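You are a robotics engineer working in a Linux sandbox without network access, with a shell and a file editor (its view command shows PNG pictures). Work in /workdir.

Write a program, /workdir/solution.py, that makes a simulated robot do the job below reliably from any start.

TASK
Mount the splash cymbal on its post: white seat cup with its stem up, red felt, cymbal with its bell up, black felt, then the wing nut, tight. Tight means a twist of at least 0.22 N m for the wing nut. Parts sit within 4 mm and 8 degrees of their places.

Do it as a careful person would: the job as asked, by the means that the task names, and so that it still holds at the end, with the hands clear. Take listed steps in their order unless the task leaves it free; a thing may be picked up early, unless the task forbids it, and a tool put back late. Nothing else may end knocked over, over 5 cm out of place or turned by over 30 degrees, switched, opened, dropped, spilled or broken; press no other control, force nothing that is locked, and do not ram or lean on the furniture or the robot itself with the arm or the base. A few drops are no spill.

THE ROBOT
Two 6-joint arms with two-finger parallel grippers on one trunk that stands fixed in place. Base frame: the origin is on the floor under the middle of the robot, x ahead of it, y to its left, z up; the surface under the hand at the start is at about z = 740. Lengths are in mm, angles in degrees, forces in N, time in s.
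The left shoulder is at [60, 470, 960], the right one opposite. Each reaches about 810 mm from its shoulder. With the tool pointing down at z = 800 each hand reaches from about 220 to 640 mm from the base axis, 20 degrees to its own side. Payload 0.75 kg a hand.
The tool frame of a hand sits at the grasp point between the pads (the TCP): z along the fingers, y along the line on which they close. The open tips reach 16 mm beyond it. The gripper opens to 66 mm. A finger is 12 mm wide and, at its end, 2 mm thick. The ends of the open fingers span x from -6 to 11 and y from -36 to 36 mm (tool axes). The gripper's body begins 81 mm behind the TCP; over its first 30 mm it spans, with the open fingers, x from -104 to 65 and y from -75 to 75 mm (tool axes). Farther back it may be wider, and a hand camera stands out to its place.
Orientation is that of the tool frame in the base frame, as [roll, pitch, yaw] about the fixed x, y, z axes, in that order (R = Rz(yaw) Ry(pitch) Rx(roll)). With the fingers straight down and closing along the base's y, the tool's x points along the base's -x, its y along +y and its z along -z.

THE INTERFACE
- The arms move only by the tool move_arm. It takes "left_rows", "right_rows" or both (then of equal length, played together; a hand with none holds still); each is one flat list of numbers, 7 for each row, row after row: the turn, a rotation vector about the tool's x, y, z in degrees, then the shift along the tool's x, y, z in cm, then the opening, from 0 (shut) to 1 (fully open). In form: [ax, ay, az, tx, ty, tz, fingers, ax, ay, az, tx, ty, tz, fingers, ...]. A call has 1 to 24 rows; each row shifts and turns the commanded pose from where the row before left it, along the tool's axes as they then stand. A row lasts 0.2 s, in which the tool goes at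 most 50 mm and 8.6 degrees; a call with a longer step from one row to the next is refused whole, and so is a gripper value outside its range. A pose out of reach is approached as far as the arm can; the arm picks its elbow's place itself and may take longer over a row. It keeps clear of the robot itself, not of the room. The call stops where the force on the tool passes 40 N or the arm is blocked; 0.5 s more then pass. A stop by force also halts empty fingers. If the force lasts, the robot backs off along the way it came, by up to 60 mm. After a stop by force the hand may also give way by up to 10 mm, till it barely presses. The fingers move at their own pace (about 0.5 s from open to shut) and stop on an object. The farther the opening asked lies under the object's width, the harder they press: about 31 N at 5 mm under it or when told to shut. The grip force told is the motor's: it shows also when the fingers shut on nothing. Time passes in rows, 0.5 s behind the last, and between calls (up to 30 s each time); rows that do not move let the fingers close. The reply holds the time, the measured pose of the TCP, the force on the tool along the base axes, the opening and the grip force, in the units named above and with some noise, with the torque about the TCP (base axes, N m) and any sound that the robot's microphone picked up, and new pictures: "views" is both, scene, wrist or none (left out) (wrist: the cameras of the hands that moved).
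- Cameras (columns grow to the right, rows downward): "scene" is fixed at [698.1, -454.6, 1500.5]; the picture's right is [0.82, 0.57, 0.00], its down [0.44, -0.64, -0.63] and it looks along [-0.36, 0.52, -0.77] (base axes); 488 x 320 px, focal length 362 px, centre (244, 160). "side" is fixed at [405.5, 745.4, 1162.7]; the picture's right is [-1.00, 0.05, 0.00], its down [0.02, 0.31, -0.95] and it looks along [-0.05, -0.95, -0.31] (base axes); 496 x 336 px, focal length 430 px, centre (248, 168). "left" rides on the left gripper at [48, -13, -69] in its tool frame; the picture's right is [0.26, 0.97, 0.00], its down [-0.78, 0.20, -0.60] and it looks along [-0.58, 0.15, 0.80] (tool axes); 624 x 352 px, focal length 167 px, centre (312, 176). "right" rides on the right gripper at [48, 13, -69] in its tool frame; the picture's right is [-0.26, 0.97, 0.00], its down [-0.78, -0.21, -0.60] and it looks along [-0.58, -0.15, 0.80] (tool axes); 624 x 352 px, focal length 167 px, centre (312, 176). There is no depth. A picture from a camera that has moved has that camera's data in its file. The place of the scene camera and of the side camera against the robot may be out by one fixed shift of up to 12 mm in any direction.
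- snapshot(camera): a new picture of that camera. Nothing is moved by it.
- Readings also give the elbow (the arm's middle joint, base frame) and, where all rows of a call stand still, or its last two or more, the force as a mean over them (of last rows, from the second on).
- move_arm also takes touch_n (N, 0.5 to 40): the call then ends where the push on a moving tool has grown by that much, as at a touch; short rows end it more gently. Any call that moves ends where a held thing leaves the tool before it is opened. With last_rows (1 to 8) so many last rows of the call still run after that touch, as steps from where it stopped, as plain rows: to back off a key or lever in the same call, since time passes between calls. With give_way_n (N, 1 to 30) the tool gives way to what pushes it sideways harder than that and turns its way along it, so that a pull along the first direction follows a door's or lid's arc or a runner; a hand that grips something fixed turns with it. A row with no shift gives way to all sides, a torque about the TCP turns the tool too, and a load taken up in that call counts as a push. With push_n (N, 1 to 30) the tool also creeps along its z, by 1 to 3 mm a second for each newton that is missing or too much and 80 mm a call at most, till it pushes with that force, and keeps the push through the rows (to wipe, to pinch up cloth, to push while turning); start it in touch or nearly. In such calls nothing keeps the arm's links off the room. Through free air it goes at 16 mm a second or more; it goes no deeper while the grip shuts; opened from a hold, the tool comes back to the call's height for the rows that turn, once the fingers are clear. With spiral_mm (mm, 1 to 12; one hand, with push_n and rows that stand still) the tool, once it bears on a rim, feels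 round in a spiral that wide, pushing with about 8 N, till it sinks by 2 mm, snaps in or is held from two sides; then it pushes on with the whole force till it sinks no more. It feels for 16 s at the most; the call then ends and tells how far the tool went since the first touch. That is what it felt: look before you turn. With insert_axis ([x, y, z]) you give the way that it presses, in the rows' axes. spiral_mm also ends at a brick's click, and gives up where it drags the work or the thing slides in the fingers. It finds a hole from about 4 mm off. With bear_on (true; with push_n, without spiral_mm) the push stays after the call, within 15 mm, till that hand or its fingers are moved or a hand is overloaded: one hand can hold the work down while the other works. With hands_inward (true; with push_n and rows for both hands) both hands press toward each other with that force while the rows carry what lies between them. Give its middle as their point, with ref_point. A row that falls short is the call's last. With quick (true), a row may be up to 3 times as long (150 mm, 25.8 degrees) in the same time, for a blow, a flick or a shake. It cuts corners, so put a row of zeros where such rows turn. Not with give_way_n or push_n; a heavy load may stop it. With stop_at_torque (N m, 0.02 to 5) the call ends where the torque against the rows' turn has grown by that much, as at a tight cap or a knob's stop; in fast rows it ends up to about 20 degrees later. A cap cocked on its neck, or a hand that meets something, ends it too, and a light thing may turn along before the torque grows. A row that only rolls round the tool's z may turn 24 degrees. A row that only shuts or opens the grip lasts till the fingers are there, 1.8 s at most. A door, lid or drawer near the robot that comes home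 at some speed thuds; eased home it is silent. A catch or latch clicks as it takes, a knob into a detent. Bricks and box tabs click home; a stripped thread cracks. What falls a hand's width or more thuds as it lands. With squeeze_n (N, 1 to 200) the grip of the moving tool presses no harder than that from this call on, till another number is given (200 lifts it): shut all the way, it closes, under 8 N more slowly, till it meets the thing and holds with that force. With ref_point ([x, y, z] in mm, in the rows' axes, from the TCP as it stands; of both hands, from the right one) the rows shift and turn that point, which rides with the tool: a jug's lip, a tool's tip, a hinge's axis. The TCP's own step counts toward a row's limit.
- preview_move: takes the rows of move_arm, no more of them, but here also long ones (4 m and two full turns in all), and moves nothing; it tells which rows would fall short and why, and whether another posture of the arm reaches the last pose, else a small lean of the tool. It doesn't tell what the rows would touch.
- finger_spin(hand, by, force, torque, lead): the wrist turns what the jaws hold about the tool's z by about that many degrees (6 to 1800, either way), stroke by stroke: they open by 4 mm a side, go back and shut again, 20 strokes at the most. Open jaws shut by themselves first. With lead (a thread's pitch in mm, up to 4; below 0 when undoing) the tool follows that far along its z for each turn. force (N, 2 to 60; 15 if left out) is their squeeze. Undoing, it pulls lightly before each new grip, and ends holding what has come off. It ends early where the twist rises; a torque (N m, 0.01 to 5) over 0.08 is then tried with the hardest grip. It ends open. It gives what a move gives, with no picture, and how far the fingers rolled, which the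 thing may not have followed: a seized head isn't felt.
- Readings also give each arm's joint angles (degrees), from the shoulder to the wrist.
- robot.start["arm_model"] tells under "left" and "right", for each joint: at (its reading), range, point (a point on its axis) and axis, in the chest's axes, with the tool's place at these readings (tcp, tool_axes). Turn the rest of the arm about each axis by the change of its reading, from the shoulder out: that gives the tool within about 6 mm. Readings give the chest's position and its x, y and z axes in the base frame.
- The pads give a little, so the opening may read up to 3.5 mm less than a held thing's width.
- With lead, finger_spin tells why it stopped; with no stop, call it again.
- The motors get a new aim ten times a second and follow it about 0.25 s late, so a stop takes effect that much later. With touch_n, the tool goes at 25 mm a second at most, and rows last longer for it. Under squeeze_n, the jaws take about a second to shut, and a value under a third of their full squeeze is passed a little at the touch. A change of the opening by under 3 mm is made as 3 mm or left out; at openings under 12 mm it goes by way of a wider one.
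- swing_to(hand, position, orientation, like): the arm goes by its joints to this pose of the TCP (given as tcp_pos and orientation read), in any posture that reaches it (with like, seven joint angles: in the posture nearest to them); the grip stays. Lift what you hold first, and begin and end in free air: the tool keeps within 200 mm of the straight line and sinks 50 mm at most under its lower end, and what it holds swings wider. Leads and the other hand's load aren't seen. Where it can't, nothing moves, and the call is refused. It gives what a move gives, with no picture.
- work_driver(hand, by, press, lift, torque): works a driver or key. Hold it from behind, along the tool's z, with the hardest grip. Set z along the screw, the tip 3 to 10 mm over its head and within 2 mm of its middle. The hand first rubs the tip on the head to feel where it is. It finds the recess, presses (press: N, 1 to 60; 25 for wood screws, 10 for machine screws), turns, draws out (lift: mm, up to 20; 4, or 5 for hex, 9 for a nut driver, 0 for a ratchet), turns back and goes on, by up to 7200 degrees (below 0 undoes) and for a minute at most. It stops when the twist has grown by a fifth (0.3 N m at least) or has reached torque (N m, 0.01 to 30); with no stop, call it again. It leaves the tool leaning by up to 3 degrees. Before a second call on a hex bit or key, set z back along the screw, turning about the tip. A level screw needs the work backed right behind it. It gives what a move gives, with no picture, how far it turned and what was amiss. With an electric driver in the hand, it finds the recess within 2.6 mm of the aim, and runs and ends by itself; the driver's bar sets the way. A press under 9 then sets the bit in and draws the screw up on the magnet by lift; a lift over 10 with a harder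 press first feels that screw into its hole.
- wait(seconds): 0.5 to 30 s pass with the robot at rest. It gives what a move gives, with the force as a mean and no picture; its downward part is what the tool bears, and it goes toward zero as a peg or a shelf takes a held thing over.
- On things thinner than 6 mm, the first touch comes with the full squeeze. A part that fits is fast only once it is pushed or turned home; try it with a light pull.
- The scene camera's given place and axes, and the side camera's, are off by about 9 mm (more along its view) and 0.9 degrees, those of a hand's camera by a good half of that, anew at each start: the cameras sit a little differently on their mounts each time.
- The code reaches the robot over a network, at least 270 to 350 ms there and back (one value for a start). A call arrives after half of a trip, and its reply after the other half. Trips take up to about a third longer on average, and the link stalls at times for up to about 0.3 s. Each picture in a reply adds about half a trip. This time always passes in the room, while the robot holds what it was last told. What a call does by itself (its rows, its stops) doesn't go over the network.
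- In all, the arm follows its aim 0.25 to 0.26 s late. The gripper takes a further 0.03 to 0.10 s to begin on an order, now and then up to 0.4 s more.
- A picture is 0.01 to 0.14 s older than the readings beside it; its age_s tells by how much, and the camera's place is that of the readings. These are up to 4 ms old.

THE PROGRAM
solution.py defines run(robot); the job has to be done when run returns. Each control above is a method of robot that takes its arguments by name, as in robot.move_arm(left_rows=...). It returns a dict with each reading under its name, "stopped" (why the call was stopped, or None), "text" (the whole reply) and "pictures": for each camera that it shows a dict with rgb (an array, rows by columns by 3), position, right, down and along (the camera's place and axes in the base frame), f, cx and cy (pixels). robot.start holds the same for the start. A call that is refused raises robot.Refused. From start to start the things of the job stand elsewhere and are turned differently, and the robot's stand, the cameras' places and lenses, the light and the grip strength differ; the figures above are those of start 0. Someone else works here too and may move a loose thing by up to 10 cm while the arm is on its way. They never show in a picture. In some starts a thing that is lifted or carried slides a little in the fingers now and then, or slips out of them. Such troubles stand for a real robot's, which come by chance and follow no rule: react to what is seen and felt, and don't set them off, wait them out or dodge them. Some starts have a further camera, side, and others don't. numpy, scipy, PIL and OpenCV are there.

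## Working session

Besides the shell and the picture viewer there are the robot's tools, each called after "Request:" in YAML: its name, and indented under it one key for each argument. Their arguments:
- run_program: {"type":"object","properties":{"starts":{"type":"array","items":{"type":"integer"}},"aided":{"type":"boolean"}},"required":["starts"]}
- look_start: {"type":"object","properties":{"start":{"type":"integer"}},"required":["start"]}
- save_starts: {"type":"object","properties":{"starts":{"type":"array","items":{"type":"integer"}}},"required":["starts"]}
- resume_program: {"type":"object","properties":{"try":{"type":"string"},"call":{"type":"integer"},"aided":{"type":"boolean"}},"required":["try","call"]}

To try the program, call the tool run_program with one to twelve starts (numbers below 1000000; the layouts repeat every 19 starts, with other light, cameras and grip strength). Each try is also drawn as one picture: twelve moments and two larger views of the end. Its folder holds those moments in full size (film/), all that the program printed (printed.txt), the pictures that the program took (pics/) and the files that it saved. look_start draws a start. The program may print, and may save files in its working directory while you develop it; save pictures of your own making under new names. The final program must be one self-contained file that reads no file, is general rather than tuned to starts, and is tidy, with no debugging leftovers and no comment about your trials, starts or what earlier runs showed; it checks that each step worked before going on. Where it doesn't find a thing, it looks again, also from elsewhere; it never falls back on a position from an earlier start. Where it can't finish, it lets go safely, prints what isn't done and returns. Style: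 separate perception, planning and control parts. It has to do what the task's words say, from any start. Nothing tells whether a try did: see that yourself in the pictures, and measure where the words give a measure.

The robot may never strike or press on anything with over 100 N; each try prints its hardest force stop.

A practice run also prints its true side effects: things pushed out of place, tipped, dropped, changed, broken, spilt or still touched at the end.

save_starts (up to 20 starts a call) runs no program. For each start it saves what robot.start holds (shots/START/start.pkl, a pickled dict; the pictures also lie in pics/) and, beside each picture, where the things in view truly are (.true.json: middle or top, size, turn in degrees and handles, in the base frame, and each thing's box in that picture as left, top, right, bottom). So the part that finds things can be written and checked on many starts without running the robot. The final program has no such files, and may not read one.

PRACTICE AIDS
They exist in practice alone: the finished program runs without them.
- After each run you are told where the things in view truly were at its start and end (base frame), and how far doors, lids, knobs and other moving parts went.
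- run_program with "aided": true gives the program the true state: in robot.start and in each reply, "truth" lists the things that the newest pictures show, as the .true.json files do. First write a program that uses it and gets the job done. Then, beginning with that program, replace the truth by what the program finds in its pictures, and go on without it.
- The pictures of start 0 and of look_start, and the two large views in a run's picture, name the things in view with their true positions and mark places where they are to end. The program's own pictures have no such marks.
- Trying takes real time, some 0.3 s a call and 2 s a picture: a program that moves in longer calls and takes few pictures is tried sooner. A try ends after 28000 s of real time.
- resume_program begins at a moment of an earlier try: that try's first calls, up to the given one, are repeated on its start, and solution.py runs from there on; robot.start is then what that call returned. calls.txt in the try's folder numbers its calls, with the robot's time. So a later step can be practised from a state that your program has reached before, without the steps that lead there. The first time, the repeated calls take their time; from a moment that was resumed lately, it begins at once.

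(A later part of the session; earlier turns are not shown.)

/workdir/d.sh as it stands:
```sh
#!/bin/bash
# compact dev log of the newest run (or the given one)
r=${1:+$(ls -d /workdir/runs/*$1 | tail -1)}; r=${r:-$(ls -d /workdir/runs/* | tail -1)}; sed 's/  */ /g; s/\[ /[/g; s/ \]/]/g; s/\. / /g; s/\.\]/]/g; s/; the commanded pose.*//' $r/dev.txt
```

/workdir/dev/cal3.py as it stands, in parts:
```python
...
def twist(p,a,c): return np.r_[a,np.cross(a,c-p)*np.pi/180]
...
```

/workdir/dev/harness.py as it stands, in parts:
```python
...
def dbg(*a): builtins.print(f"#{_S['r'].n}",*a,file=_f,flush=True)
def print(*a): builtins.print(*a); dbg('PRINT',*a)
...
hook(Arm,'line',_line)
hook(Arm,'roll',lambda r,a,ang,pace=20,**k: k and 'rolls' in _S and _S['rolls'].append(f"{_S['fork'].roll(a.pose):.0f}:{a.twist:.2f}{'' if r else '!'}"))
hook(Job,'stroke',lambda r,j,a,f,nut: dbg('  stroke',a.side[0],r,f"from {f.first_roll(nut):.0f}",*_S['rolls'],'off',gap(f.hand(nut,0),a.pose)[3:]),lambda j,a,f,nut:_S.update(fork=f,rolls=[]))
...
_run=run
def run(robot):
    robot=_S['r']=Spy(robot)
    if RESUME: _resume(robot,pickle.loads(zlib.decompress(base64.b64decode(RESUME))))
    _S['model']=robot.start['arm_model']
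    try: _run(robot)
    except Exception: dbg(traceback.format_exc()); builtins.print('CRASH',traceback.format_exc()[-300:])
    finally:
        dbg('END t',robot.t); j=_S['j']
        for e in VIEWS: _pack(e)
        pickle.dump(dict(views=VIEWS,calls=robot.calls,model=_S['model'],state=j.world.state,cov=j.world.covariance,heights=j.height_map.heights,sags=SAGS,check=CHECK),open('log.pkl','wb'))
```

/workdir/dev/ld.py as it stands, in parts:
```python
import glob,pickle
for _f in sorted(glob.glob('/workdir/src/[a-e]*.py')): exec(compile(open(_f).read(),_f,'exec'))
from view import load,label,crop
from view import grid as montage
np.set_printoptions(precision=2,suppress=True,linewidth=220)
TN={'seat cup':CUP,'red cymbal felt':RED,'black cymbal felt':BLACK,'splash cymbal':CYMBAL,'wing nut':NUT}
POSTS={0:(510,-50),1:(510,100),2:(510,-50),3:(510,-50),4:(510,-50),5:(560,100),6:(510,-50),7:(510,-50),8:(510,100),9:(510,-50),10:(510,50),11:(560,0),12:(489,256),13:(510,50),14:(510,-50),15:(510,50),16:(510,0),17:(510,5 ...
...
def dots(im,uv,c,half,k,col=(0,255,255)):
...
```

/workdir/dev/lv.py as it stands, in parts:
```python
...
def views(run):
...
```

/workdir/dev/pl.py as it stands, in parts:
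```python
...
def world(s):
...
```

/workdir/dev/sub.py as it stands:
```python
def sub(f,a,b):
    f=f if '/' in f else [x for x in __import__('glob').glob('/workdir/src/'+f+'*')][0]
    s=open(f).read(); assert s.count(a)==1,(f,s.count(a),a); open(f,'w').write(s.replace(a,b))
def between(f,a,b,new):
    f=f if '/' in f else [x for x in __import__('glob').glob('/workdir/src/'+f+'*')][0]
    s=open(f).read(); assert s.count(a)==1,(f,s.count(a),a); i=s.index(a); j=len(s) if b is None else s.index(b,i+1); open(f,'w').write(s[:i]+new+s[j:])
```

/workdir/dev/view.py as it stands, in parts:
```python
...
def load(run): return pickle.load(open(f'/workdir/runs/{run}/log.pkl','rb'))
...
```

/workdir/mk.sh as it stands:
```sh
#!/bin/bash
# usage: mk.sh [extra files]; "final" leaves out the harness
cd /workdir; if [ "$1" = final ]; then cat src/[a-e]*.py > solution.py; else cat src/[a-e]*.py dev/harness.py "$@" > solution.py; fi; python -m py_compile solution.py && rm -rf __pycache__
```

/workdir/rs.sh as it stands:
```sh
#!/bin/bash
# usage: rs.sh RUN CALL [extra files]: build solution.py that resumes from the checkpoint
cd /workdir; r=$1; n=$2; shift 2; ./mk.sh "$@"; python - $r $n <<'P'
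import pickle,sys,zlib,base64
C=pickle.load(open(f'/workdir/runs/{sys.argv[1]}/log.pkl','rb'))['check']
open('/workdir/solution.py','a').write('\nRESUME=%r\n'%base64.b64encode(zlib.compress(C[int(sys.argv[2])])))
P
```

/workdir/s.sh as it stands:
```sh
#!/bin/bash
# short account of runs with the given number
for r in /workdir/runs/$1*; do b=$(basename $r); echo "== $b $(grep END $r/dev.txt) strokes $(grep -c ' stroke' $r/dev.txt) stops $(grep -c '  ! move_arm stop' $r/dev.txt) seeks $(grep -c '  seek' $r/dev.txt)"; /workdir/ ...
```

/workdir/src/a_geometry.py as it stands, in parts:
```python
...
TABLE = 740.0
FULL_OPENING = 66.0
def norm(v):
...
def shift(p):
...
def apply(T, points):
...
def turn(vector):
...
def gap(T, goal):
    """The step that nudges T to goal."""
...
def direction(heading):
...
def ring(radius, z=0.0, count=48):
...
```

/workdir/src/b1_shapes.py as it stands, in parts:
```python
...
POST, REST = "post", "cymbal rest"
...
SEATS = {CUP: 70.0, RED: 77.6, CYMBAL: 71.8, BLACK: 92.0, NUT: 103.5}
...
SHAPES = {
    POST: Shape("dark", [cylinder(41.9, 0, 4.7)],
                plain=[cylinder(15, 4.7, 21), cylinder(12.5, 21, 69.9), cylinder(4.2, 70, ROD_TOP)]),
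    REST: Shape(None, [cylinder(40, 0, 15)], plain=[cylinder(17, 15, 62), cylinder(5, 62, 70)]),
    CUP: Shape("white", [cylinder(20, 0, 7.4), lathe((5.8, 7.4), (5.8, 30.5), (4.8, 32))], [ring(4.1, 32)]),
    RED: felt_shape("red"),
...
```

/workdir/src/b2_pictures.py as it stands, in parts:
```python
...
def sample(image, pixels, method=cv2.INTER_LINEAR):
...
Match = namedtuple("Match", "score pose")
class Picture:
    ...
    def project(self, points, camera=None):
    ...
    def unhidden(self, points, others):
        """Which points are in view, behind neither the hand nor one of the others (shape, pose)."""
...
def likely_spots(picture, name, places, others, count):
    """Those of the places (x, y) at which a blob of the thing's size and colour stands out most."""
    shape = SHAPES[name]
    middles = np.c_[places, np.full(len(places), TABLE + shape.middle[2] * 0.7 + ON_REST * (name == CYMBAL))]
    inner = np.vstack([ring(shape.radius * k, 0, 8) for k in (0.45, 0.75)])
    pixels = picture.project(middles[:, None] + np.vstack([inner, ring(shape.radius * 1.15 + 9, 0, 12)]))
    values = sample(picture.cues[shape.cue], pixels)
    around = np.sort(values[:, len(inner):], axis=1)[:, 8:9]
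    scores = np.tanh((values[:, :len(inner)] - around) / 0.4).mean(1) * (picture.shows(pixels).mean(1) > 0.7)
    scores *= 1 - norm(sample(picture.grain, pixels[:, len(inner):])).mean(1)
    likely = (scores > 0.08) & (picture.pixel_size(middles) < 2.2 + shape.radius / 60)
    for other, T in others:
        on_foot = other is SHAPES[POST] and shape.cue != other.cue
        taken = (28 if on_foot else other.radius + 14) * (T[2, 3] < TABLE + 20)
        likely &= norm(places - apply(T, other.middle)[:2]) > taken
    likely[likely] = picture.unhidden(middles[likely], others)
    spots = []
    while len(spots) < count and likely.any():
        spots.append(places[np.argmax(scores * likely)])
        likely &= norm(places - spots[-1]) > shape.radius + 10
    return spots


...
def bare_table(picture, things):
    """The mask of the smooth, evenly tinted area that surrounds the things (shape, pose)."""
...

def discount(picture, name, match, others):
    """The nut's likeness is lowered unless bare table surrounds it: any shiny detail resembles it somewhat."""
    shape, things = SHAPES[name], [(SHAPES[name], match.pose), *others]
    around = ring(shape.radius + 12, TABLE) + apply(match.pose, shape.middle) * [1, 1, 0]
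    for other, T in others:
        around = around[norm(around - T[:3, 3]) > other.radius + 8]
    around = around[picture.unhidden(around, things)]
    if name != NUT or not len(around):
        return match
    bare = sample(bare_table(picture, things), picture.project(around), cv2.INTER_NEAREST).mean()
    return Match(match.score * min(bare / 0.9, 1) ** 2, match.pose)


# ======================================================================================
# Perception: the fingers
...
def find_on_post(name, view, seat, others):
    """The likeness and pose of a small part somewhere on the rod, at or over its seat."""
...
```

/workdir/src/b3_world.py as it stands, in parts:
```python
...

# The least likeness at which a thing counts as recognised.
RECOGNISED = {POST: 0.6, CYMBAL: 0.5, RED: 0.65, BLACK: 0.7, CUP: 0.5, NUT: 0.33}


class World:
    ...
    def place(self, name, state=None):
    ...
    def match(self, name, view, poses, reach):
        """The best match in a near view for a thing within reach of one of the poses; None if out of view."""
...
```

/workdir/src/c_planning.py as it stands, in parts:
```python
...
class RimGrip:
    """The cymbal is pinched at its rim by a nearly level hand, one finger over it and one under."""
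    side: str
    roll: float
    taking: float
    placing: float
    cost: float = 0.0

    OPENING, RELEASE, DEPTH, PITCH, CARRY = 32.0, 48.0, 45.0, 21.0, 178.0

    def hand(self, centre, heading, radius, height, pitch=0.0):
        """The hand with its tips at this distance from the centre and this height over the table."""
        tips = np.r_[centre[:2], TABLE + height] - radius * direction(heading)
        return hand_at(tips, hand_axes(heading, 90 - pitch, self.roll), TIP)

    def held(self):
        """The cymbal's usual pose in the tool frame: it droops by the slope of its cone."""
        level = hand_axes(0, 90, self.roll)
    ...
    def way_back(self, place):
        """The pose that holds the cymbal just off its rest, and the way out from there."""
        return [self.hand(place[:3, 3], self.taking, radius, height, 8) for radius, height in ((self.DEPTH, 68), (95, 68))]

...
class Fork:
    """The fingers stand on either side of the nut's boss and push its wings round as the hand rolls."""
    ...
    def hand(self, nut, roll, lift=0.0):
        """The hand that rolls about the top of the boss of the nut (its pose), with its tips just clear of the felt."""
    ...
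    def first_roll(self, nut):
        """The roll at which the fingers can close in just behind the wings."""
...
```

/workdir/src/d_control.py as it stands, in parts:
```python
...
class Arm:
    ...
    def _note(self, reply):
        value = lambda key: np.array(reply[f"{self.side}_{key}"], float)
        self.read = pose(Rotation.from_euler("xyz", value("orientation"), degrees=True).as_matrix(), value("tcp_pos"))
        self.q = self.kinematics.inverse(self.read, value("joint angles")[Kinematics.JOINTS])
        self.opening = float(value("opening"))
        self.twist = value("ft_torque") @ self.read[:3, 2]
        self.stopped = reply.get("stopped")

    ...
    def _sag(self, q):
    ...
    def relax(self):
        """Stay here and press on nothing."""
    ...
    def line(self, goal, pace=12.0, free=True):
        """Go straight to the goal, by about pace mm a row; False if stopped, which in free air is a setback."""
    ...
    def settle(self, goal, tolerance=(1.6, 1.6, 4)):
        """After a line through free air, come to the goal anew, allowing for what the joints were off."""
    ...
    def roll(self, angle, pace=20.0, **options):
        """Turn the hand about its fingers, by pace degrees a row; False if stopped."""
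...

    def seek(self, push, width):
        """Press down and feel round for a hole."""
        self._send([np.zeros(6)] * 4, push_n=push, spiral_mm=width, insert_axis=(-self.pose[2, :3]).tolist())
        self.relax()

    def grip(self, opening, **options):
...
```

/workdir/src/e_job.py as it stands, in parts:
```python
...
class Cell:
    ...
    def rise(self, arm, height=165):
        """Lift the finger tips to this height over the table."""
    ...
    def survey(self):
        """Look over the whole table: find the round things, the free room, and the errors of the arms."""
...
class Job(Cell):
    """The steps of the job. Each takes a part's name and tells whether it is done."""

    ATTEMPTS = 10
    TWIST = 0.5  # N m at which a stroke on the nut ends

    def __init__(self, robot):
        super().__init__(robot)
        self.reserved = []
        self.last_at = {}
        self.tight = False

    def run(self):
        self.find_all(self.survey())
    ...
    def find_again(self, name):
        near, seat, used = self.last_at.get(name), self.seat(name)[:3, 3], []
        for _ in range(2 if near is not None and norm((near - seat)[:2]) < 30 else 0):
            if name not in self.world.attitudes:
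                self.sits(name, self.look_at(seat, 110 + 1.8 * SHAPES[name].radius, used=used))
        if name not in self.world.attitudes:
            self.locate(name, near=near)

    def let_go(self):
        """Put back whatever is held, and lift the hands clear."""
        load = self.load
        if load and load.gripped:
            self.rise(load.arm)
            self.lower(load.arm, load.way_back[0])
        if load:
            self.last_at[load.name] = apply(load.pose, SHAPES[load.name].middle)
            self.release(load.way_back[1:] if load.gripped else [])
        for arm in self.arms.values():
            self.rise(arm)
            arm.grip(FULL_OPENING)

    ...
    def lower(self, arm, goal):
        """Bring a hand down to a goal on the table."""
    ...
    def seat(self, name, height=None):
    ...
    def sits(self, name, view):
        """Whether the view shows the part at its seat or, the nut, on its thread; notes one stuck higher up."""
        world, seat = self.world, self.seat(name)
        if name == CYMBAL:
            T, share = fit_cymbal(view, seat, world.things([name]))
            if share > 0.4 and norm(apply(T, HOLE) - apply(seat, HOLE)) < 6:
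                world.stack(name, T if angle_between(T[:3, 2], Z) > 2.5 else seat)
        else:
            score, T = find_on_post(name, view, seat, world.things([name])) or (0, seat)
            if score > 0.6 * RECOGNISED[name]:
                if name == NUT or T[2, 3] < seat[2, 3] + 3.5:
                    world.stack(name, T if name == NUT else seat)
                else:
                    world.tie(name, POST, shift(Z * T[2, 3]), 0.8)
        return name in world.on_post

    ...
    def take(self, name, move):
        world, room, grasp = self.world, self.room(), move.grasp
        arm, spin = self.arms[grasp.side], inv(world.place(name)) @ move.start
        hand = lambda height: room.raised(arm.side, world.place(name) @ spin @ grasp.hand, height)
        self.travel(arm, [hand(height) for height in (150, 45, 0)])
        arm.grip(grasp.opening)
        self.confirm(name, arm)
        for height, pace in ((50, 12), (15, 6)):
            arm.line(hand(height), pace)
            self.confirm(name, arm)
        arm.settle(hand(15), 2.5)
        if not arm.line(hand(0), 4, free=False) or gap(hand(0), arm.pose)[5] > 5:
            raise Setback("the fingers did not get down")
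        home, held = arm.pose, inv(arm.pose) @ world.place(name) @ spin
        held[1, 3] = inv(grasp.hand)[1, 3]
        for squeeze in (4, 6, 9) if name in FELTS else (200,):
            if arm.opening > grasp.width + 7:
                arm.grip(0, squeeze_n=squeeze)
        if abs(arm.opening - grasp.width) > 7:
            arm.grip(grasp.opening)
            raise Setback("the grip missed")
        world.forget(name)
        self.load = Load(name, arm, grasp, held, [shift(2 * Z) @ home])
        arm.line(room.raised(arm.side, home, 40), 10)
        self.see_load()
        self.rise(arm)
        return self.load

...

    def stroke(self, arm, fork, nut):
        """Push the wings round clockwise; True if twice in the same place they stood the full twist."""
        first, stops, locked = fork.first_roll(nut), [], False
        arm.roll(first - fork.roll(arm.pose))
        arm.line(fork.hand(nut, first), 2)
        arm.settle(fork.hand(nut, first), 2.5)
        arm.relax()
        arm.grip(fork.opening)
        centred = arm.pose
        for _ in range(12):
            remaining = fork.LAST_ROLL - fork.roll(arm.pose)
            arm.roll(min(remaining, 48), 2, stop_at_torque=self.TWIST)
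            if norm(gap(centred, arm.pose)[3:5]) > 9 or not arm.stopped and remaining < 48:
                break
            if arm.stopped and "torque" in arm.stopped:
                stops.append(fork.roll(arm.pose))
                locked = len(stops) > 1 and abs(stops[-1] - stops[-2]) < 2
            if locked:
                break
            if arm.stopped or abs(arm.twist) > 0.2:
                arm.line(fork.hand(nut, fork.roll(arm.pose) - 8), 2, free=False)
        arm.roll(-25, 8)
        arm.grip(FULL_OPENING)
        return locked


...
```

```bash
cd /workdir && cat dev/lv.py; grep -n "def load" -A12 dev/view.py
```

```text
from ld import *
def views(run):
    L=load(run); out=[]
    for e in L['views']:
        rgb=cv2.imdecode(e['jpg'],1)[...,::-1]
        P=e['pose']; d=dict(rgb=rgb,f=e['f'],cx=e['centre'][0]+.5,cy=e['centre'][1]+.5,position=P[:3,3],right=P[:3,0],down=P[:3,1],along=P[:3,2])
        v=View(d,e['side'],e['read'],e['q'],e['opening'],e['mount']); v.e=e; out.append(v)
    return L,out
if __name__=='__main__':
    import sys
    run=sorted(glob.glob('/workdir/runs/*'+sys.argv[1]))[-1].split('/')[-1]; L,V=views(run); ims=[]
    ns=eval(sys.argv[2]); half=int(sys.argv[3]) if len(sys.argv)>3 else 0
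    for v in V:
        if v.e['n'] in ns:
            fits=v.e['fits']; c=v.project(apply(fits[-1][1],SHAPES[fits[-1][0]].middle)) if fits and half else v.project(apply(v.tool,TIP)) if half else v.centre
            h=half or (312,176); k=200/half if half else 1
            im=crop(u8(v,0.8),c,h,k); bare,fg=v.close_up()
            for n,T in fits: dots(im,v.project(bare.outline(NUT_FROM_NEAR if n==NUT else SHAPES[n],T,fg).points),c,h,k)
            ims.append(label(im,v.e['n']))
    montage(ims,min(len(ims),4 if half else 3))
2:def load(run): return pickle.load(open(f'/workdir/runs/{run}/log.pkl','rb'))
3-def grid(ims,cols,name='v/a.png',scale=1):
4-    ims=[cv2.resize(i,None,fx=scale,fy=scale,interpolation=cv2.INTER_CUBIC if scale>=1 else cv2.INTER_AREA) if scale!=1 else i for i in ims]
5-    h=max(i.shape[0] for i in ims); w=max(i.shape[1] for i in ims)
6-    ims=[np.pad(i,((0,h-i.shape[0]),(0,w-i.shape[1]),(0,0))) for i in ims]
7-    while len(ims)%cols: ims.append(ims[0]*0)
8-    cv2.imwrite('/workdir/'+name,np.vstack([np.hstack(ims[i:i+cols]) for i in range(0,len(ims),cols)])[:,:,::-1])
9-def label(im,t,s=0.6):
10-    im=np.ascontiguousarray(im).copy(); cv2.putText(im,str(t),(4,18),0,s,(0,0,0),3);cv2.putText(im,str(t),(4,18),0,s,(255,255,0),1); return im
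11-def proj(p,X):
12-    X=np.asarray(X,float)-p['position']; d=X@p['along']
13-    return np.stack([p['cx']+p['f']*(X@p['right'])/d,p['cy']+p['f']*(X@p['down'])/d],-1)
14-def crop(im,c,half,k):
```

```bash
cd /workdir/dev && export OMP_NUM_THREADS=1 && cat > n2.py <<'P'
from lv import *
import sys
for run in sorted(glob.glob('/workdir/runs/04[2-4]*')+glob.glob('/workdir/runs/05*')):
    L,V=views(run.split('/')[-1]); out=[]
    for v in V:
        e=v.e
        if any(n==BLACK and T[2,3]>TABLE+80 for n,T in e['fits']) and v.opening>50 and 'things' in e:
            th=e['things']; seat=shift([*th[POST][:2,3],TABLE+SEATS[NUT]])
            others=[(SHAPES[n],T) for n,T in th.items()]+[(SHAPES[BLACK],shift([*th[POST][:2,3],TABLE+SEATS[BLACK]]))]
            m=find_on_post(NUT,v,seat,others); out.append(m and round(float(m.score),2))
    print(run[-8:],out,end='; ')
P
python n2.py
```

```text
_start11 []; 2_start7 [0.19]; 2_start8 [0.14]; 2_start9 [0.08]; _start11 [0.19]; _start12 [0.18, 0.16]; _start13 []; _start16 [0.18]; _start13 [0.22]; _start14 []; _start15 [0.27]; _start17 [0.18]; _start18 []; 0_start0 [0.14]; _start14 [0.14]; _start18 [0.18]; 1_start1 [0.21]; _start10 [0.23]; 1_start2 []; 1_start3 [0.15]; 1_start4 [0.08]; 1_start5 [0.11]; 1_start6 [0.15]; 
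```

```bash
cd /workdir && python - <<'P'
import sys; sys.path.insert(0,'dev')
from sub import *
sub('b2','''        on_foot = other is SHAPES[POST] and shape.cue != other.cue
        taken = (28 if on_foot else other.radius + 14) * (T[2, 3] < TABLE + 20)
''','''        may_lie_on_it = other is SHAPES[POST] and name in (CUP, RED)
        taken = (28 if may_lie_on_it else other.radius + 14) * (T[2, 3] < TABLE + 20)
''')
between('b2','def discount(','# =====','''def discount(picture, name, match, others):
    """The nut's likeness is lowered unless bare table surrounds it: any shiny detail resembles it somewhat."""
    if name != NUT:
        return match
    things, foot = [(SHAPES[NUT], match.pose), *others], np.r_[apply(match.pose, SHAPES[NUT].middle)[:2], TABLE]
    around = foot + ring(SHAPES[NUT].radius + 12)
    for other, T in others:
        around = around[(norm(around - T[:3, 3]) > other.radius + 8) & (norm(foot - T[:3, 3]) > other.radius)]
    around = around[picture.unhidden(around, things)]
    bare = sample(bare_table(picture, things), picture.project(around), cv2.INTER_NEAREST).mean() if len(around) else 0
    return Match(match.score * min(bare / 0.9, 1) ** 2, match.pose)


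''')
sub('b3','''# The least likeness at which a thing counts as recognised.
RECOGNISED = {POST: 0.6, CYMBAL: 0.5, RED: 0.65, BLACK: 0.7, CUP: 0.5, NUT: 0.33}
''','''# The least likeness at which a thing counts as recognised, on the table and on the post.
RECOGNISED = {POST: 0.6, CYMBAL: 0.5, RED: 0.65, BLACK: 0.7, CUP: 0.5, NUT: 0.33}
RECOGNISED_ON_POST = {RED: 0.45, BLACK: 0.45, CUP: 0.35, NUT: 0.29}
''')
sub('e','score > 0.6 * RECOGNISED[name]','score > RECOGNISED_ON_POST[name]')
sub('e','''        for _ in range(2 if near is not None and norm((near - seat)[:2]) < 30 else 0):
            if name not in self.world.attitudes:''','''        over_post = near is not None and norm((near - seat)[:2]) < 30 and near[2] > seat[2] - 15
        for _ in range(2):
            if over_post and name not in self.world.attitudes:''')
sub('e','''        load = self.load
        if load and load.gripped:
            self.rise(load.arm)
            self.lower(load.arm, load.way_back[0])
        if load:
            self.last_at''','''        load = self.load
        if load:
            load.arm.grip(0)
            if load.gripped:
                self.rise(load.arm)
                self.lower(load.arm, load.way_back[0])
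            self.last_at''')
P
./mk.sh
```

```text
(no output)
```

Request:
run_program:
  starts: [2,57,58,60,61,62]
  aided: true

```text
start 2: the program ran to its end; ended at 927 s after 399 calls; force stops 0; side effects: none; picture: runs/052_start2/film.png
truly, at the start (base frame, mm): seat cup middle [382.0, -41.0, 756.0], turned 104.0 degrees; red cymbal felt middle [390.0, -314.0, 746.0], turned 42.0 degrees; splash cymbal middle [383.0, 144.0, 794.0], turned -109.0 degrees; black cymbal felt middle [423.0, -121.0, 746.0], turned 49.0 degrees; wing nut middle [608.0, -98.0, 750.0], turned -62.0 degrees; cymbal rest middle [383.0, 144.0, 775.0], turned -109.0 degrees; brass base plate middle [450.0, -465.0, 761.0], turned -90.0 degrees
truly, at the end (base frame, mm): seat cup middle [510.0, -50.0, 826.0], turned 69.0 degrees; red cymbal felt middle [511.0, -51.0, 824.0], turned 93.0 degrees; splash cymbal middle [511.0, -51.0, 822.0], turned -129.0 degrees; black cymbal felt middle [510.0, -50.0, 837.0], turned -32.0 degrees; wing nut middle [510.0, -50.0, 856.0], turned 153.0 degrees; brass base plate middle [450.0, -465.0, 761.0], turned -90.0 degrees; white spacer middle [430.0, -605.0, 747.0], turned -90.0 degrees; pickup cover middle [555.0, -465.0, 748.0], turned -93.0 degrees

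start 57: the program ran to its end; ended at 926 s after 404 calls; force stops 0; side effects: none; picture: runs/052_start57/film.png
truly, at the start (base frame, mm): seat cup middle [368.0, -63.0, 756.0], turned -102.0 degrees; red cymbal felt middle [554.0, -228.0, 746.0], turned -51.0 degrees; splash cymbal middle [466.0, 162.0, 794.0], turned -100.0 degrees; black cymbal felt middle [462.0, -162.0, 746.0], turned 18.0 degrees; wing nut middle [621.0, -116.0, 750.0], turned -157.0 degrees; cymbal rest middle [466.0, 162.0, 775.0], turned -100.0 degrees; brass base plate middle [450.0, -465.0, 761.0], turned -90.0 degrees; amplifier leaflet middle [696.0, 170.0, 873.0], turned 90.0 degrees; pickup cover middle [555.0, -465.0, 748.0], turned -93.0 degrees
truly, at the end (base frame, mm): seat cup middle [511.0, -50.0, 826.0], turned -82.0 degrees; red cymbal felt middle [511.0, -51.0, 824.0], turned -11.0 degrees; splash cymbal middle [512.0, -50.0, 822.0], turned -111.0 degrees; black cymbal felt middle [511.0, -50.0, 838.0], turned -6.0 degrees; wing nut middle [510.0, -50.0, 856.0], turned -50.0 degrees; brass base plate middle [450.0, -465.0, 761.0], turned -90.0 degrees; white spacer middle [430.0, -605.0, 747.0], turned -90.0 degrees; pickup cover middle [555.0, -465.0, 748.0], turned -93.0 degrees

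start 58: the program ran to its end; ended at 1064 s after 474 calls; force stops 0; side effects: none; picture: runs/052_start58/film.png
truly, at the start (base frame, mm): seat cup middle [379.0, 36.0, 756.0], turned 58.0 degrees; red cymbal felt middle [463.0, 203.0, 746.0], turned -74.0 degrees; splash cymbal middle [469.0, 321.0, 794.0], turned -111.0 degrees; black cymbal felt middle [352.0, -152.0, 746.0], turned -17.0 degrees; wing nut middle [506.0, -117.0, 750.0], turned -67.0 degrees; brass base plate middle [450.0, -315.0, 761.0], turned -90.0 degrees; cymbal rest middle [469.0, 321.0, 775.0], turned -111.0 degrees; pickup cover middle [555.0, -315.0, 748.0], turned -93.0 degrees
truly, at the end (base frame, mm): seat cup middle [510.0, 100.0, 826.0], turned 29.0 degrees; red cymbal felt middle [510.0, 100.0, 824.0], turned 178.0 degrees; splash cymbal middle [510.0, 100.0, 822.0], turned -121.0 degrees; black cymbal felt middle [509.0, 100.0, 838.0], turned 55.0 degrees; wing nut middle [510.0, 100.0, 856.0], turned 91.0 degrees; white spacer middle [430.0, -455.0, 747.0], turned -90.0 degrees; cymbal rest middle [462.0, 321.0, 775.0], turned -102.0 degrees; brass base plate middle [450.0, -315.0, 761.0], turned -90.0 degrees; pickup cover middle [555.0, -315.0, 748.0], turned -93.0 degrees
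wing nut: it is no longer where it was; trying again

start 60: the program ran to its end; ended at 1015 s after 439 calls; force stops 0; side effects: none; picture: runs/052_start60/film.png
truly, at the start (base frame, mm): seat cup middle [486.0, -194.0, 756.0], turned 142.0 degrees; red cymbal felt middle [512.0, -323.0, 746.0], turned -65.0 degrees; splash cymbal middle [398.0, 133.0, 794.0], turned -108.0 degrees; black cymbal felt middle [581.0, -127.0, 746.0], turned 35.0 degrees; wing nut middle [364.0, -281.0, 750.0], turned 54.0 degrees; cymbal rest middle [398.0, 133.0, 775.0], turned -108.0 degrees; brass base plate middle [450.0, -465.0, 761.0], turned -90.0 degrees; amplifier leaflet middle [696.0, 170.0, 873.0], turned 90.0 degrees
truly, at the end (base frame, mm): seat cup middle [510.0, -50.0, 826.0], turned 163.0 degrees; red cymbal felt middle [510.0, -50.0, 824.0], turned 52.0 degrees; splash cymbal middle [510.0, -49.0, 822.0], turned -51.0 degrees; black cymbal felt middle [509.0, -50.0, 837.0], turned -108.0 degrees; wing nut middle [510.0, -50.0, 856.0], turned 129.0 degrees; brass base plate middle [450.0, -465.0, 761.0], turned -90.0 degrees; white spacer middle [430.0, -605.0, 747.0], turned -90.0 degrees; pickup cover middle [555.0, -465.0, 748.0], turned -93.0 degrees

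start 61: the program ran to its end; ended at 947 s after 408 calls; force stops 0; side effects: none; picture: runs/052_start61/film.png
truly, at the start (base frame, mm): seat cup middle [487.0, 168.0, 756.0], turned 114.0 degrees; red cymbal felt middle [587.0, -141.0, 746.0], turned 157.0 degrees; splash cymbal middle [450.0, 50.0, 794.0], turned -75.0 degrees; black cymbal felt middle [392.0, -307.0, 746.0], turned -177.0 degrees; wing nut middle [417.0, -55.0, 750.0], turned 54.0 degrees; cymbal rest middle [450.0, 50.0, 775.0], turned -75.0 degrees; amplifier leaflet middle [696.0, 170.0, 873.0], turned 90.0 degrees; brass base plate middle [450.0, -465.0, 761.0], turned -90.0 degrees
truly, at the end (base frame, mm): seat cup middle [510.0, -50.0, 826.0], turned 97.0 degrees; red cymbal felt middle [510.0, -50.0, 824.0], turned 54.0 degrees; splash cymbal middle [509.0, -50.0, 822.0], turned -171.0 degrees; black cymbal felt middle [510.0, -51.0, 838.0], turned -154.0 degrees; wing nut middle [510.0, -50.0, 856.0], turned -4.0 degrees; brass base plate middle [450.0, -465.0, 761.0], turned -90.0 degrees; white spacer middle [430.0, -605.0, 747.0], turned -90.0 degrees; pickup cover middle [555.0, -465.0, 748.0], turned -93.0 degrees

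start 62: the program ran to its end; ended at 950 s after 423 calls; force stops 0; side effects: none; picture: runs/052_start62/film.png
truly, at the start (base frame, mm): seat cup middle [457.0, 167.0, 756.0], turned -30.0 degrees; red cymbal felt middle [537.0, -55.0, 746.0], turned -101.0 degrees; splash cymbal middle [501.0, 327.0, 794.0], turned -87.0 degrees; black cymbal felt middle [447.0, 44.0, 746.0], turned 51.0 degrees; wing nut middle [560.0, 163.0, 750.0], turned -52.0 degrees; cymbal rest middle [501.0, 327.0, 775.0], turned -87.0 degrees
truly, at the end (base frame, mm): seat cup middle [560.0, 99.0, 826.0], turned -46.0 degrees; red cymbal felt middle [559.0, 99.0, 824.0], turned -70.0 degrees; splash cymbal middle [559.0, 98.0, 822.0], turned -93.0 degrees; black cymbal felt middle [559.0, 100.0, 838.0], turned 23.0 degrees; wing nut middle [560.0, 100.0, 857.0], turned -41.0 degrees; white spacer middle [480.0, -455.0, 747.0], turned -90.0 degrees; cymbal rest middle [501.0, 327.0, 775.0], turned -86.0 degrees; brass base plate middle [500.0, -315.0, 761.0], turned -90.0 degrees
```

```bash
cd /workdir; ./s.sh 052 1 | grep -v REFUSED | cut -c1-170
```

```text
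== 052_start2 #399 END t 927.2 strokes 14 stops 8 seeks 1
#394 stroke r True from -63 -16:-0.03 32:-0.28 72:-0.06 79:-0.06! 116:-0.45 117:-0.20! 117:-0.15! off [-3.2 1.7 0.1]
== 052_start57 #404 END t 925.6 strokes 13 stops 9 seeks 1
#399 stroke r True from -58 -10:-0.05 38:-0.07 85:-0.31 126:-0.09! 138:-0.20! 137:-0.18! off [-0.8 2 -0.9]
== 052_start58 #469 END t 1063.9 strokes 15 stops 20 seeks 1
#40 PRINT wing nut: it is no longer where it was; trying again
#464 stroke l True from -130 -82:-0.24 -76:-0.18! -81:-0.22! -78:-0.13! -81:-0.31! -78:-0.18! -82:-0.31! -78:-0.13! -82:-0.27! -77:-0.19! -79:-0.11! off [1.5 2.7 -2.7]
== 052_start60 #436 END t 1015.1 strokes 15 stops 9 seeks 1
#431 stroke r True from -134 -92:0.01! -87:-0.15! -47:-0.07 -36:-0.30! -35:-0.33! off [-0.1 4.1 2.5]
== 052_start61 #406 END t 946.4 strokes 13 stops 10 seeks 2
#401 stroke r True from -58 -10:0.01 38:-0.11 86:-0.17 100:-0.17! 95:-0.09! 94:-0.15! off [-3.5 0.4 -0.8]
== 052_start62 #418 END t 949.5 strokes 14 stops 11 seeks 2
#413 stroke l True from -61 -13:-0.01 25:-0.23! 56:-0.09! 55:-0.11! off [-1 -0.1 -2.2]
```

```bash
cd /workdir && grep -h -i -E "crack|sound|thud|click" runs/05*/dev.txt | sed 's/^#[0-9]* *//' | cut -c1-100 | sort | uniq -c | head; python - <<'P'
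import pickle
L=pickle.load(open('runs/052_start58/log.pkl','rb'))
print([t for t in L['views'][-1]['truth'].values() if 'nut' in t['name']])
P
cat > dev/x_lock.py <<'P'

def _x(j):
    j.survey(); R=_S["r"]; arm=j.arms['right']; arm._note(R.r.start); j.arms['left']._note(R.r.start); arm.aim=arm.q-arm._sag(arm.q); arm.fingers=0.444; R.last=R.r.start
    nut=j.seat(NUT)@turn(Z*54); fork=Fork('right',49,32)
    for k in range(6):
        arm.line(fork.hand(nut,35),2,free=False)
        arm.roll(48,2,stop_at_torque=0.5); out=[f"{fork.roll(arm.pose):.0f}!"]
        for i in range(12):
            arm.roll(2,2); out.append(f"{fork.roll(arm.pose):.0f}:{-arm.twist:.2f}/{arm.opening:.0f}{'!' if arm.stopped else ''}")
            if abs(arm.twist)>0.9: break
        dbg('PRINT',*out,gap(fork.hand(nut,0),arm.pose)[3:],R.last['right_contact_force'])
Job.run=_x; Job.finish=lambda j:None
P
./rs.sh 044_start13 196 dev/x_lock.py;  ./d.sh 052_start58 | grep -E "PLAN (forks|cymbal)|cymbal 0|STEP" | cut -c1-150 | tail -14
```

```text
      1 ! swing_to stopped (right hand): the held thing left the tool; the commanded pose is now the measure
[{'name': 'wing nut', 'centre': [510.0, 100.0, 856.0], 'size': [47.0, 21.0, 25.0], 'yaw': 91.0, 'tilt': 0, 'foot_top_z': [844.0, 869.0], 'n': 465}]
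#106 STEP black felt make_ready
#131 STEP red felt mount
#158 STEP cymbal mount_cymbal
#166 PLAN cymbal left 90 -50 -60 5
#166 PLAN cymbal left 90 -50 -50 3
#184 cymbal 0.77 d [0.5 0.2 0 0.1 -3 0.4] [514 98.1 907.3] y-60 t11 true [511 99 906] y-122 t12 z136
#186 cymbal 0.74 d [-0 0.2 -0 -0.3 1.2 0.6] [512.1 103.2 860.8] y-60 t12 true [509 103 860] y-122 t12 z90
#190 cymbal 0.79 d [0.1 -0.3 -0 0.3 -0.3 -0.1] [512.6 98.3 839] y-60 t12 true [509 99 839] y-122 t12 z69
#192 cymbal 0.82 d [-0 0.1 -0 -0.5 0.1 0.2] [511.8 100.2 830.6] y-60 t12 true [508 100 830] y-122 t12 z59
#197 cymbal 0.86 d [0.5 0.2 -0 0.6 -0.3 0.7] [514.4 99.7 822.2] y0 t1 true [511 100 822] y-121 t0 z72
#198 STEP black felt mount
#224 STEP wing nut fasten
#247 STEP turn 
#247 PLAN forks [('left', 12, -39)]
```

Request:
resume_program:
  try: "044_start13"
  call: 402

```text
start 13: the program ran to its end; ended at 1010 s after 34 calls; force stops 0; side effects: sp black is still touched; sp nut is still touched; picture: runs/053_start13/film.png
truly, at the start (base frame, mm): seat cup middle [377.0, -6.0, 756.0], turned 104.0 degrees; red cymbal felt middle [506.0, -121.0, 746.0], turned 159.0 degrees; splash cymbal middle [427.0, 150.0, 794.0], turned -115.0 degrees; black cymbal felt middle [412.0, -193.0, 746.0], turned 36.0 degrees; wing nut middle [426.0, -77.0, 750.0], turned 175.0 degrees; cymbal rest middle [427.0, 150.0, 775.0], turned -115.0 degrees; brass base plate middle [450.0, -365.0, 761.0], turned -90.0 degrees; amplifier leaflet middle [696.0, 270.0, 873.0], turned 90.0 degrees
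truly, at the end (base frame, mm): splash cymbal middle [511.0, 49.0, 822.0], turned -131.0 degrees; black cymbal felt middle [511.0, 49.0, 837.0], turned 175.0 degrees; wing nut middle [510.0, 50.0, 856.0], turned -126.0 degrees; cymbal rest middle [427.0, 150.0, 775.0], turned -115.0 degrees; amplifier leaflet middle [696.0, 270.0, 873.0], turned 90.0 degrees; pickup leaflet middle [724.0, -280.0, 873.0], turned -90.0 degrees; power tube middle [915.0, -27.0, 794.0], turned 90.0 degrees; brass base plate middle [450.0, -365.0, 761.0], turned -90.0 degrees; pickup cover middle [555.0, -365.0, 748.0], turned -93.0 degrees; rectifier tube middle [915.0, -85.0, 788.0], turned 90.0 degrees
```

```bash
cd /workdir && ./d.sh | grep -E "PRINT|Trace|Error" | cut -c1-300
```

```text
#202 PRINT 52! 52:0.38/30 53:0.65/30 53:1.12/30 [1.5 -1.3 1.1] [2.5, 1.7, 4.2]
#207 PRINT 51! 51:0.50/29 51:0.97/29 [1.7 -0.3 -1.1] [1.4, 0.4, 3.0]
#213 PRINT 52! 52:0.37/29 52:0.76/30 53:1.23/30 [1.1 -1.3 0.1] [2.7, 1.2, 6.3]
#219 PRINT 51! 51:0.31/29 52:0.79/30 52:1.11/30 [1.9 -0.9 0.3] [0.9, -0.1, 7.6]
#225 PRINT 52! 53:0.40/30 53:0.81/30 53:1.24/30 [1.1 -1.8 0.6] [1.2, -0.1, 1.1]
#230 PRINT 52! 52:0.39/30 53:1.00/30 [1.2 -1.5 0] [-1.0, -2.7, -0.5]
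```

```bash
cd /workdir && python - <<'P'
import sys; sys.path.insert(0,'dev')
from sub import *
between('e','    def stroke(','\n\ndef run(robot)','''    def stroke(self, arm, fork, nut):
        """Push the wings round clockwise; True if they come to a stop that stands the full twist."""
        first, locked = fork.first_roll(nut), False
        arm.roll(first - fork.roll(arm.pose))
        arm.line(fork.hand(nut, first), 2)
        arm.settle(fork.hand(nut, first), 2.5)
        arm.relax()
        arm.grip(fork.opening)
        centred = arm.pose
        for _ in range(10):
            remaining = fork.LAST_ROLL - fork.roll(arm.pose)
            arm.roll(min(remaining, 48), 2, stop_at_torque=self.STIFF)
            if norm(gap(centred, arm.pose)[3:5]) > 9 or not arm.stopped and remaining < 48:
                break
            stiff = "torque" in (arm.stopped or "")
            if arm.stopped or arm.twist > 0.2:
                arm.line(fork.hand(nut, fork.roll(arm.pose) - 8), 2, free=False)
            if locked := stiff and arm.twist_up(self.TIGHT, 20):
                break
        arm.roll(-25, 8)
        arm.grip(FULL_OPENING)
        return locked
''')
sub('e','''    TWIST = 0.5  # N m at which a stroke on the nut ends
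''','''    # The twists (N m) at which a stroke pauses, and which the nut has to stand at rest; the felt's drag is in them.
    STIFF, TIGHT = 0.5, 0.7
''')
sub('d','''        self.twist = value("ft_torque") @ self.read[:3, 2]''','''        self.twist = -value("ft_torque") @ self.read[:3, 2]''')
sub('d','''    def seek(self''','''    def twist_up(self, twist, angle):
        """Roll on in small steps, by the angle at most; True as soon as the hand at rest bears the twist."""
        return any(self.roll(2) and self.twist > twist for _ in range(angle // 2))

    def seek(self''')
sub('dev/harness.py',"k and 'rolls' in _S and","(k or ang==2) and 'rolls' in _S and")
P
./mk.sh; ./d.sh 052_start58 | grep -E "^#(16[6-9]|17[0-9]|18[0-4]) " | cut -c1-170; python - <<'P'
import pickle,numpy as np
L=pickle.load(open('/workdir/runs/052_start58/log.pkl','rb'))
for n in range(170,186):
    name,k,r=L['calls'][n-1]
    print(n,name,r.get('left_tcp_pos'),r.get('left_contact_force'),r.get('left_opening'),[(t['name'][-6:],t['centre'],t['yaw'],t['tilt']) for t in r.get('truth') or [] if 'cymbal' in t['name'] and 'felt' not in t['name']])
P
```

```text
#166 look l [330 267 857] corr [0.1 0.1 0] Y
#166 match wing nut [0.58, 0.26] [341.8 257.2 752.5] y35 t0 true [338 256 753] y34 t0 z0
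#166 PLAN cymbal left 90 -50 -60 5
#166 PLAN cymbal left 90 -50 -50 3
#169 look l [421 332 984] corr [-0.2 0.7 -0.6] PYCR
#169 match cymbal [0.93] [473.4 322.2 793.8] y0 t0 true [469 321 794] y-111 t0 z44
#172 look l [393 412 903] corr [0.1 -0.5 1] PCRY
#174 look l [398 410 815] corr [1.1 0.7 -0.2] CRY
#176 look l [406 401 793] corr [0.2 -0.2 -0.4] CY
#176 settle [1.1 1.7 -1.1] [1.1 1.7 -1.1]
#177 move l contact [432 366 792] miss [0.1 0.1 0.1 -0.5 -0 -1.2] F [-1.7 -0.3 1.6]
#178 grip 16.6
#179 move l contact [432.4 366.3 809.7] miss [0.1 0 -0 0.4 -0.4 -0.5] F [-2.6 0.4 3.5]
#180 grip 2.2
#184 look r [408 31 972] corr [-0.5 -0.1 -0.5] PcR
#184 cymbal 0.77 d [0.5 0.2 0 0.1 -3 0.4] [514 98.1 907.3] y-60 t11 true [511 99 906] y-122 t12 z136
170 swing_to [388.4, 406.5, 902.8] [1.8, 0.1, 1.8] 65.6 [('cymbal', [469.0, 321.0, 794.0], -111.0, 0), ('l rest', [469.0, 321.0, 775.0], -111.0, 0)]
171 move_arm [387.5, 406.8, 902.3] [0.6, -0.2, 0.4] 31.7 [('cymbal', [469.0, 321.0, 794.0], -111.0, 0), ('l rest', [469.0, 321.0, 775.0], -111.0, 0)]
172 snapshot None None None [('cymbal', [469.0, 321.0, 794.0], -111.0, 0), ('l rest', [469.0, 321.0, 775.0], -111.0, 0)]
173 move_arm [392.1, 403.3, 816.5] [-1.3, 0.0, 2.7] 31.7 [('cymbal', [469.0, 321.0, 794.0], -111.0, 0), ('l rest', [469.0, 321.0, 775.0], -111.0, 0)]
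174 snapshot None None None [('cymbal', [469.0, 321.0, 794.0], -111.0, 0), ('l rest', [469.0, 321.0, 775.0], -111.0, 0)]
175 move_arm [400.1, 393.9, 794.3] [-1.5, 0.3, 3.5] 31.7 [('cymbal', [469.0, 321.0, 794.0], -111.0, 0), ('l rest', [469.0, 321.0, 775.0], -111.0, 0)]
176 snapshot None None None [('cymbal', [469.0, 321.0, 794.0], -111.0, 0), ('l rest', [469.0, 321.0, 775.0], -111.0, 0)]
177 move_arm [426.3, 361.2, 792.1] [-1.7, -0.3, 1.6] 31.7 [('cymbal', [469.0, 321.0, 794.0], -111.0, 0), ('l rest', [469.0, 321.0, 775.0], -111.0, 0)]
178 move_arm [426.7, 361.3, 791.4] [-2.1, 0.8, 3.2] 16.6 [('cymbal', [469.0, 321.0, 794.0], -111.0, 0), ('l rest', [469.0, 321.0, 775.0], -111.0, 0)]
179 move_arm [427.2, 361.0, 810.2] [-2.6, 0.4, 3.5] 2.6 [('cymbal', [470.0, 319.0, 799.0], -112.0, 15), ('l rest', [469.0, 321.0, 776.0], -111.0, 2)]
180 move_arm [427.4, 361.1, 810.2] [-2.1, 0.0, 3.8] 2.2 [('cymbal', [470.0, 319.0, 799.0], -112.0, 15), ('l rest', [469.0, 321.0, 776.0], -111.0, 2)]
181 move_arm [425.2, 361.9, 914.7] [2.1, 0.3, -5.9] 1.9 [('cymbal', [468.0, 320.0, 909.0], -112.0, 11), ('l rest', [462.0, 321.0, 775.0], -102.0, 0)]
182 move_arm [474.6, 149.4, 911.5] [-3.5, 1.9, 0.4] 1.9 [('cymbal', [510.0, 99.0, 907.0], -122.0, 12), ('l rest', [462.0, 321.0, 775.0], -102.0, 0)]
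183 swing_to [475.7, 148.7, 910.8] [-2.7, 1.2, 0.5] 1.9 [('cymbal', [511.0, 99.0, 906.0], -122.0, 12), ('l rest', [462.0, 321.0, 775.0], -102.0, 0)]
184 snapshot None None None [('cymbal', [511.0, 99.0, 906.0], -122.0, 12), ('l rest', [462.0, 321.0, 775.0], -102.0, 0)]
185 move_arm [472.9, 153.1, 865.5] [-2.1, 0.5, 2.2] 1.9 [('cymbal', [508.0, 103.0, 860.0], -122.0, 12), ('l rest', [462.0, 321.0, 775.0], -102.0, 0)]
```

```bash
cd /workdir/dev && cat > r1.py <<'P'
from ld import *
import sys,re
for run in sorted(sum([glob.glob(f'/workdir/runs/{a}*') for a in sys.argv[1:]],[])):
    L=load(run.split('/')[-1]); C=L['calls']
    hs=re.findall(r'#(\d+) PLAN cymbal (\w+) (\S+) (\S+)',open(run+'/dev.txt').read())
    for i,(name,k,r) in enumerate(C):
        if k.get('squeeze_n')==8:
            h=[float(x[3]) for x in hs if int(x[0])<=i][-2]; d=direction(h); e=direction(h+90)
            g=lambda j,n:([t for t in C[j][2].get('truth') or [] if t['name']==n] or [None])[0]
            c0,r0=g(i-1,'splash cymbal'),g(i-1,'cymbal rest'); out=[]
            for j in (i,i+1,i+2,i+3):
                c,r=g(j,'splash cymbal'),g(j,'cymbal rest')
                if c and c0: v=np.subtract(c['centre'],c0['centre']); out.append(f"({v@d:.0f},{v@e:.0f},{v[2]:.0f} t{c['tilt']:.0f} r{r['tilt'] if r else -1:.0f})")
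            print(run[-11:],*out,r and r0 and (np.subtract(r['centre'],r0['centre'])[:2],r['yaw']-r0['yaw']))
P
python r1.py 042 043 044 050 051 052
```

```text
/042_start7 (1,1,1 t3 r0) (1,2,5 t18 r0) (1,2,5 t18 r0) (2,1,111 t14 r0) (array([-2.,  0.]), -2.0)
/042_start8 (0,0,0 t0 r0) (0,0,4 t15 r0) (0,0,5 t16 r0) (-0,-2,117 t11 r0) (array([0., 0.]), 0.0)
/042_start9 (1,-0,1 t2 r0) (0,1,5 t17 r0) (1,1,5 t17 r0) (1,-0,115 t11 r0) (array([1., 0.]), -2.0)
043_start11 (1,-1,0 t2 r0) (1,0,5 t18 r0) (1,0,5 t18 r0) (2,-1,114 t12 r0) (array([0., 0.]), 0.0)
043_start12 (1,0,1 t4 r0) (1,0,5 t16 r0) (1,0,5 t17 r0) (1,1,118 t11 r0) (array([0., 0.]), 0.0)
043_start16 (1,0,1 t2 r0) (1,1,5 t17 r0) (1,1,5 t17 r0) (1,-2,114 t12 r0) (array([0., 0.]), 0.0)
044_start13 (1,-1,1 t2 r0) (0,-1,4 t14 r0) (0,0,5 t16 r0) (1,0,113 t11 r0) (array([0., 0.]), 0.0)
044_start15 (1,1,1 t2 r0) (1,1,5 t16 r0) (1,1,5 t17 r0) (-2,-1,114 t12 r0) (array([0., 0.]), 0.0)
044_start17 (1,0,1 t4 r0) (1,-1,5 t16 r0) (1,-1,5 t17 r0) (-1,-2,113 t12 r0) (array([0., 0.]), 0.0)
/050_start0 (1,0,0 t1 r0) (2,1,5 t16 r1) (2,1,5 t17 r1) (1,-1,115 t12 r0) (array([ 1., -1.]), 0.0)
050_start14 (1,-0,1 t3 r0) (-0,-1,5 t17 r0) (-0,-1,5 t17 r0) (-1,-3,115 t11 r0) (array([0., 1.]), 0.0)
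050_start18 (1,0,1 t3 r0) (-1,1,5 t18 r0) (-1,1,5 t18 r0) (-1,-2,120 t11 r0) (array([-1.,  1.]), 1.0)
/051_start1 (1,-1,0 t2 r0) (1,0,5 t17 r0) (1,0,5 t17 r0) (1,1,116 t11 r0) (array([0., 0.]), -1.0)
051_start10 (0,1,0 t1 r0) (1,1,4 t15 r0) (1,1,4 t15 r0) (2,0,117 t11 r0) (array([0., 0.]), 0.0)
/051_start3 (2,1,1 t2 r0) (1,1,5 t17 r0) (1,1,5 t17 r0) (2,-0,119 t10 r0) (array([1., 0.]), 0.0)
/051_start4 (1,-0,0 t1 r0) (2,-1,5 t16 r1) (2,-1,5 t17 r0) (2,-3,110 t13 r0) (array([1., 0.]), 0.0)
/051_start5 (0,0,0 t1 r0) (1,1,5 t16 r0) (1,1,5 t16 r0) (-1,-1,112 t15 r0) (array([1., 1.]), 0.0)
/051_start6 (1,1,0 t1 r0) (-1,2,5 t17 r0) (-1,2,5 t17 r0) (-1,0,108 t12 r0) (array([-2., -1.]), 0.0)
/052_start2 (1,-0,1 t3 r0) (0,0,5 t17 r0) (0,1,5 t18 r0) (1,-1,118 t11 r0) (array([0., 1.]), -1.0)
052_start57 (1,0,0 t1 r0) (3,0,5 t17 r1) (2,1,5 t17 r1) (1,-2,115 t11 r0) (array([ 1., -1.]), 1.0)
052_start58 (0,0,0 t0 r0) (2,-1,5 t15 r2) (2,-1,5 t15 r2) (0,-1,115 t11 r0) (array([-7.,  0.]), 9.0)
052_start60 (0,0,0 t1 r0) (0,1,5 t17 r0) (0,1,5 t17 r0) (0,1,116 t11 r0) (array([0., 1.]), 0.0)
052_start61 (1,-0,0 t1 r0) (1,-1,5 t17 r0) (1,-1,5 t17 r0) (1,-1,111 t12 r0) (array([ 0., -1.]), 0.0)
052_start62 (1,1,0 t1 r0) (1,1,5 t17 r0) (1,1,5 t17 r0) (-0,-1,116 t12 r0) (array([0., 0.]), 1.0)
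```

```bash
cd /workdir && python - <<'P'
import sys; sys.path.insert(0,'dev')
from sub import *
sub('c','''        return [self.hand(place[:3, 3], self.taking, radius, height, 8) for radius, height in ((self.DEPTH, 68), (95, 68))]''','''        return [self.hand(place[:3, 3], self.taking, radius, 68, 8) for radius in (self.DROOPING, 95)]''')
sub('c','''        ends = self.hand(place[:3, 3], self.taking, self.DEPTH, self.CARRY), \\
            self.hand(post, self.placing, self.DEPTH, self.CARRY)''','''        ends = (self.hand(place[:3, 3], self.taking, self.DROOPING, self.CARRY),
                self.hand(post, self.placing, self.DROOPING, self.CARRY))''')
sub('c','''    OPENING, RELEASE, DEPTH, PITCH, CARRY = 32.0, 48.0, 45.0, 21.0, 178.0
''','''    OPENING, RELEASE = 32.0, 48.0
    # The tips' distance from the hole at the pinch, and once the cymbal hangs from them.
    DEPTH, DROOPING = 45.0, 48.0
    PITCH, CARRY = 21.0, 178.0
''')
P
./mk.sh
```

```text
(no output)
```

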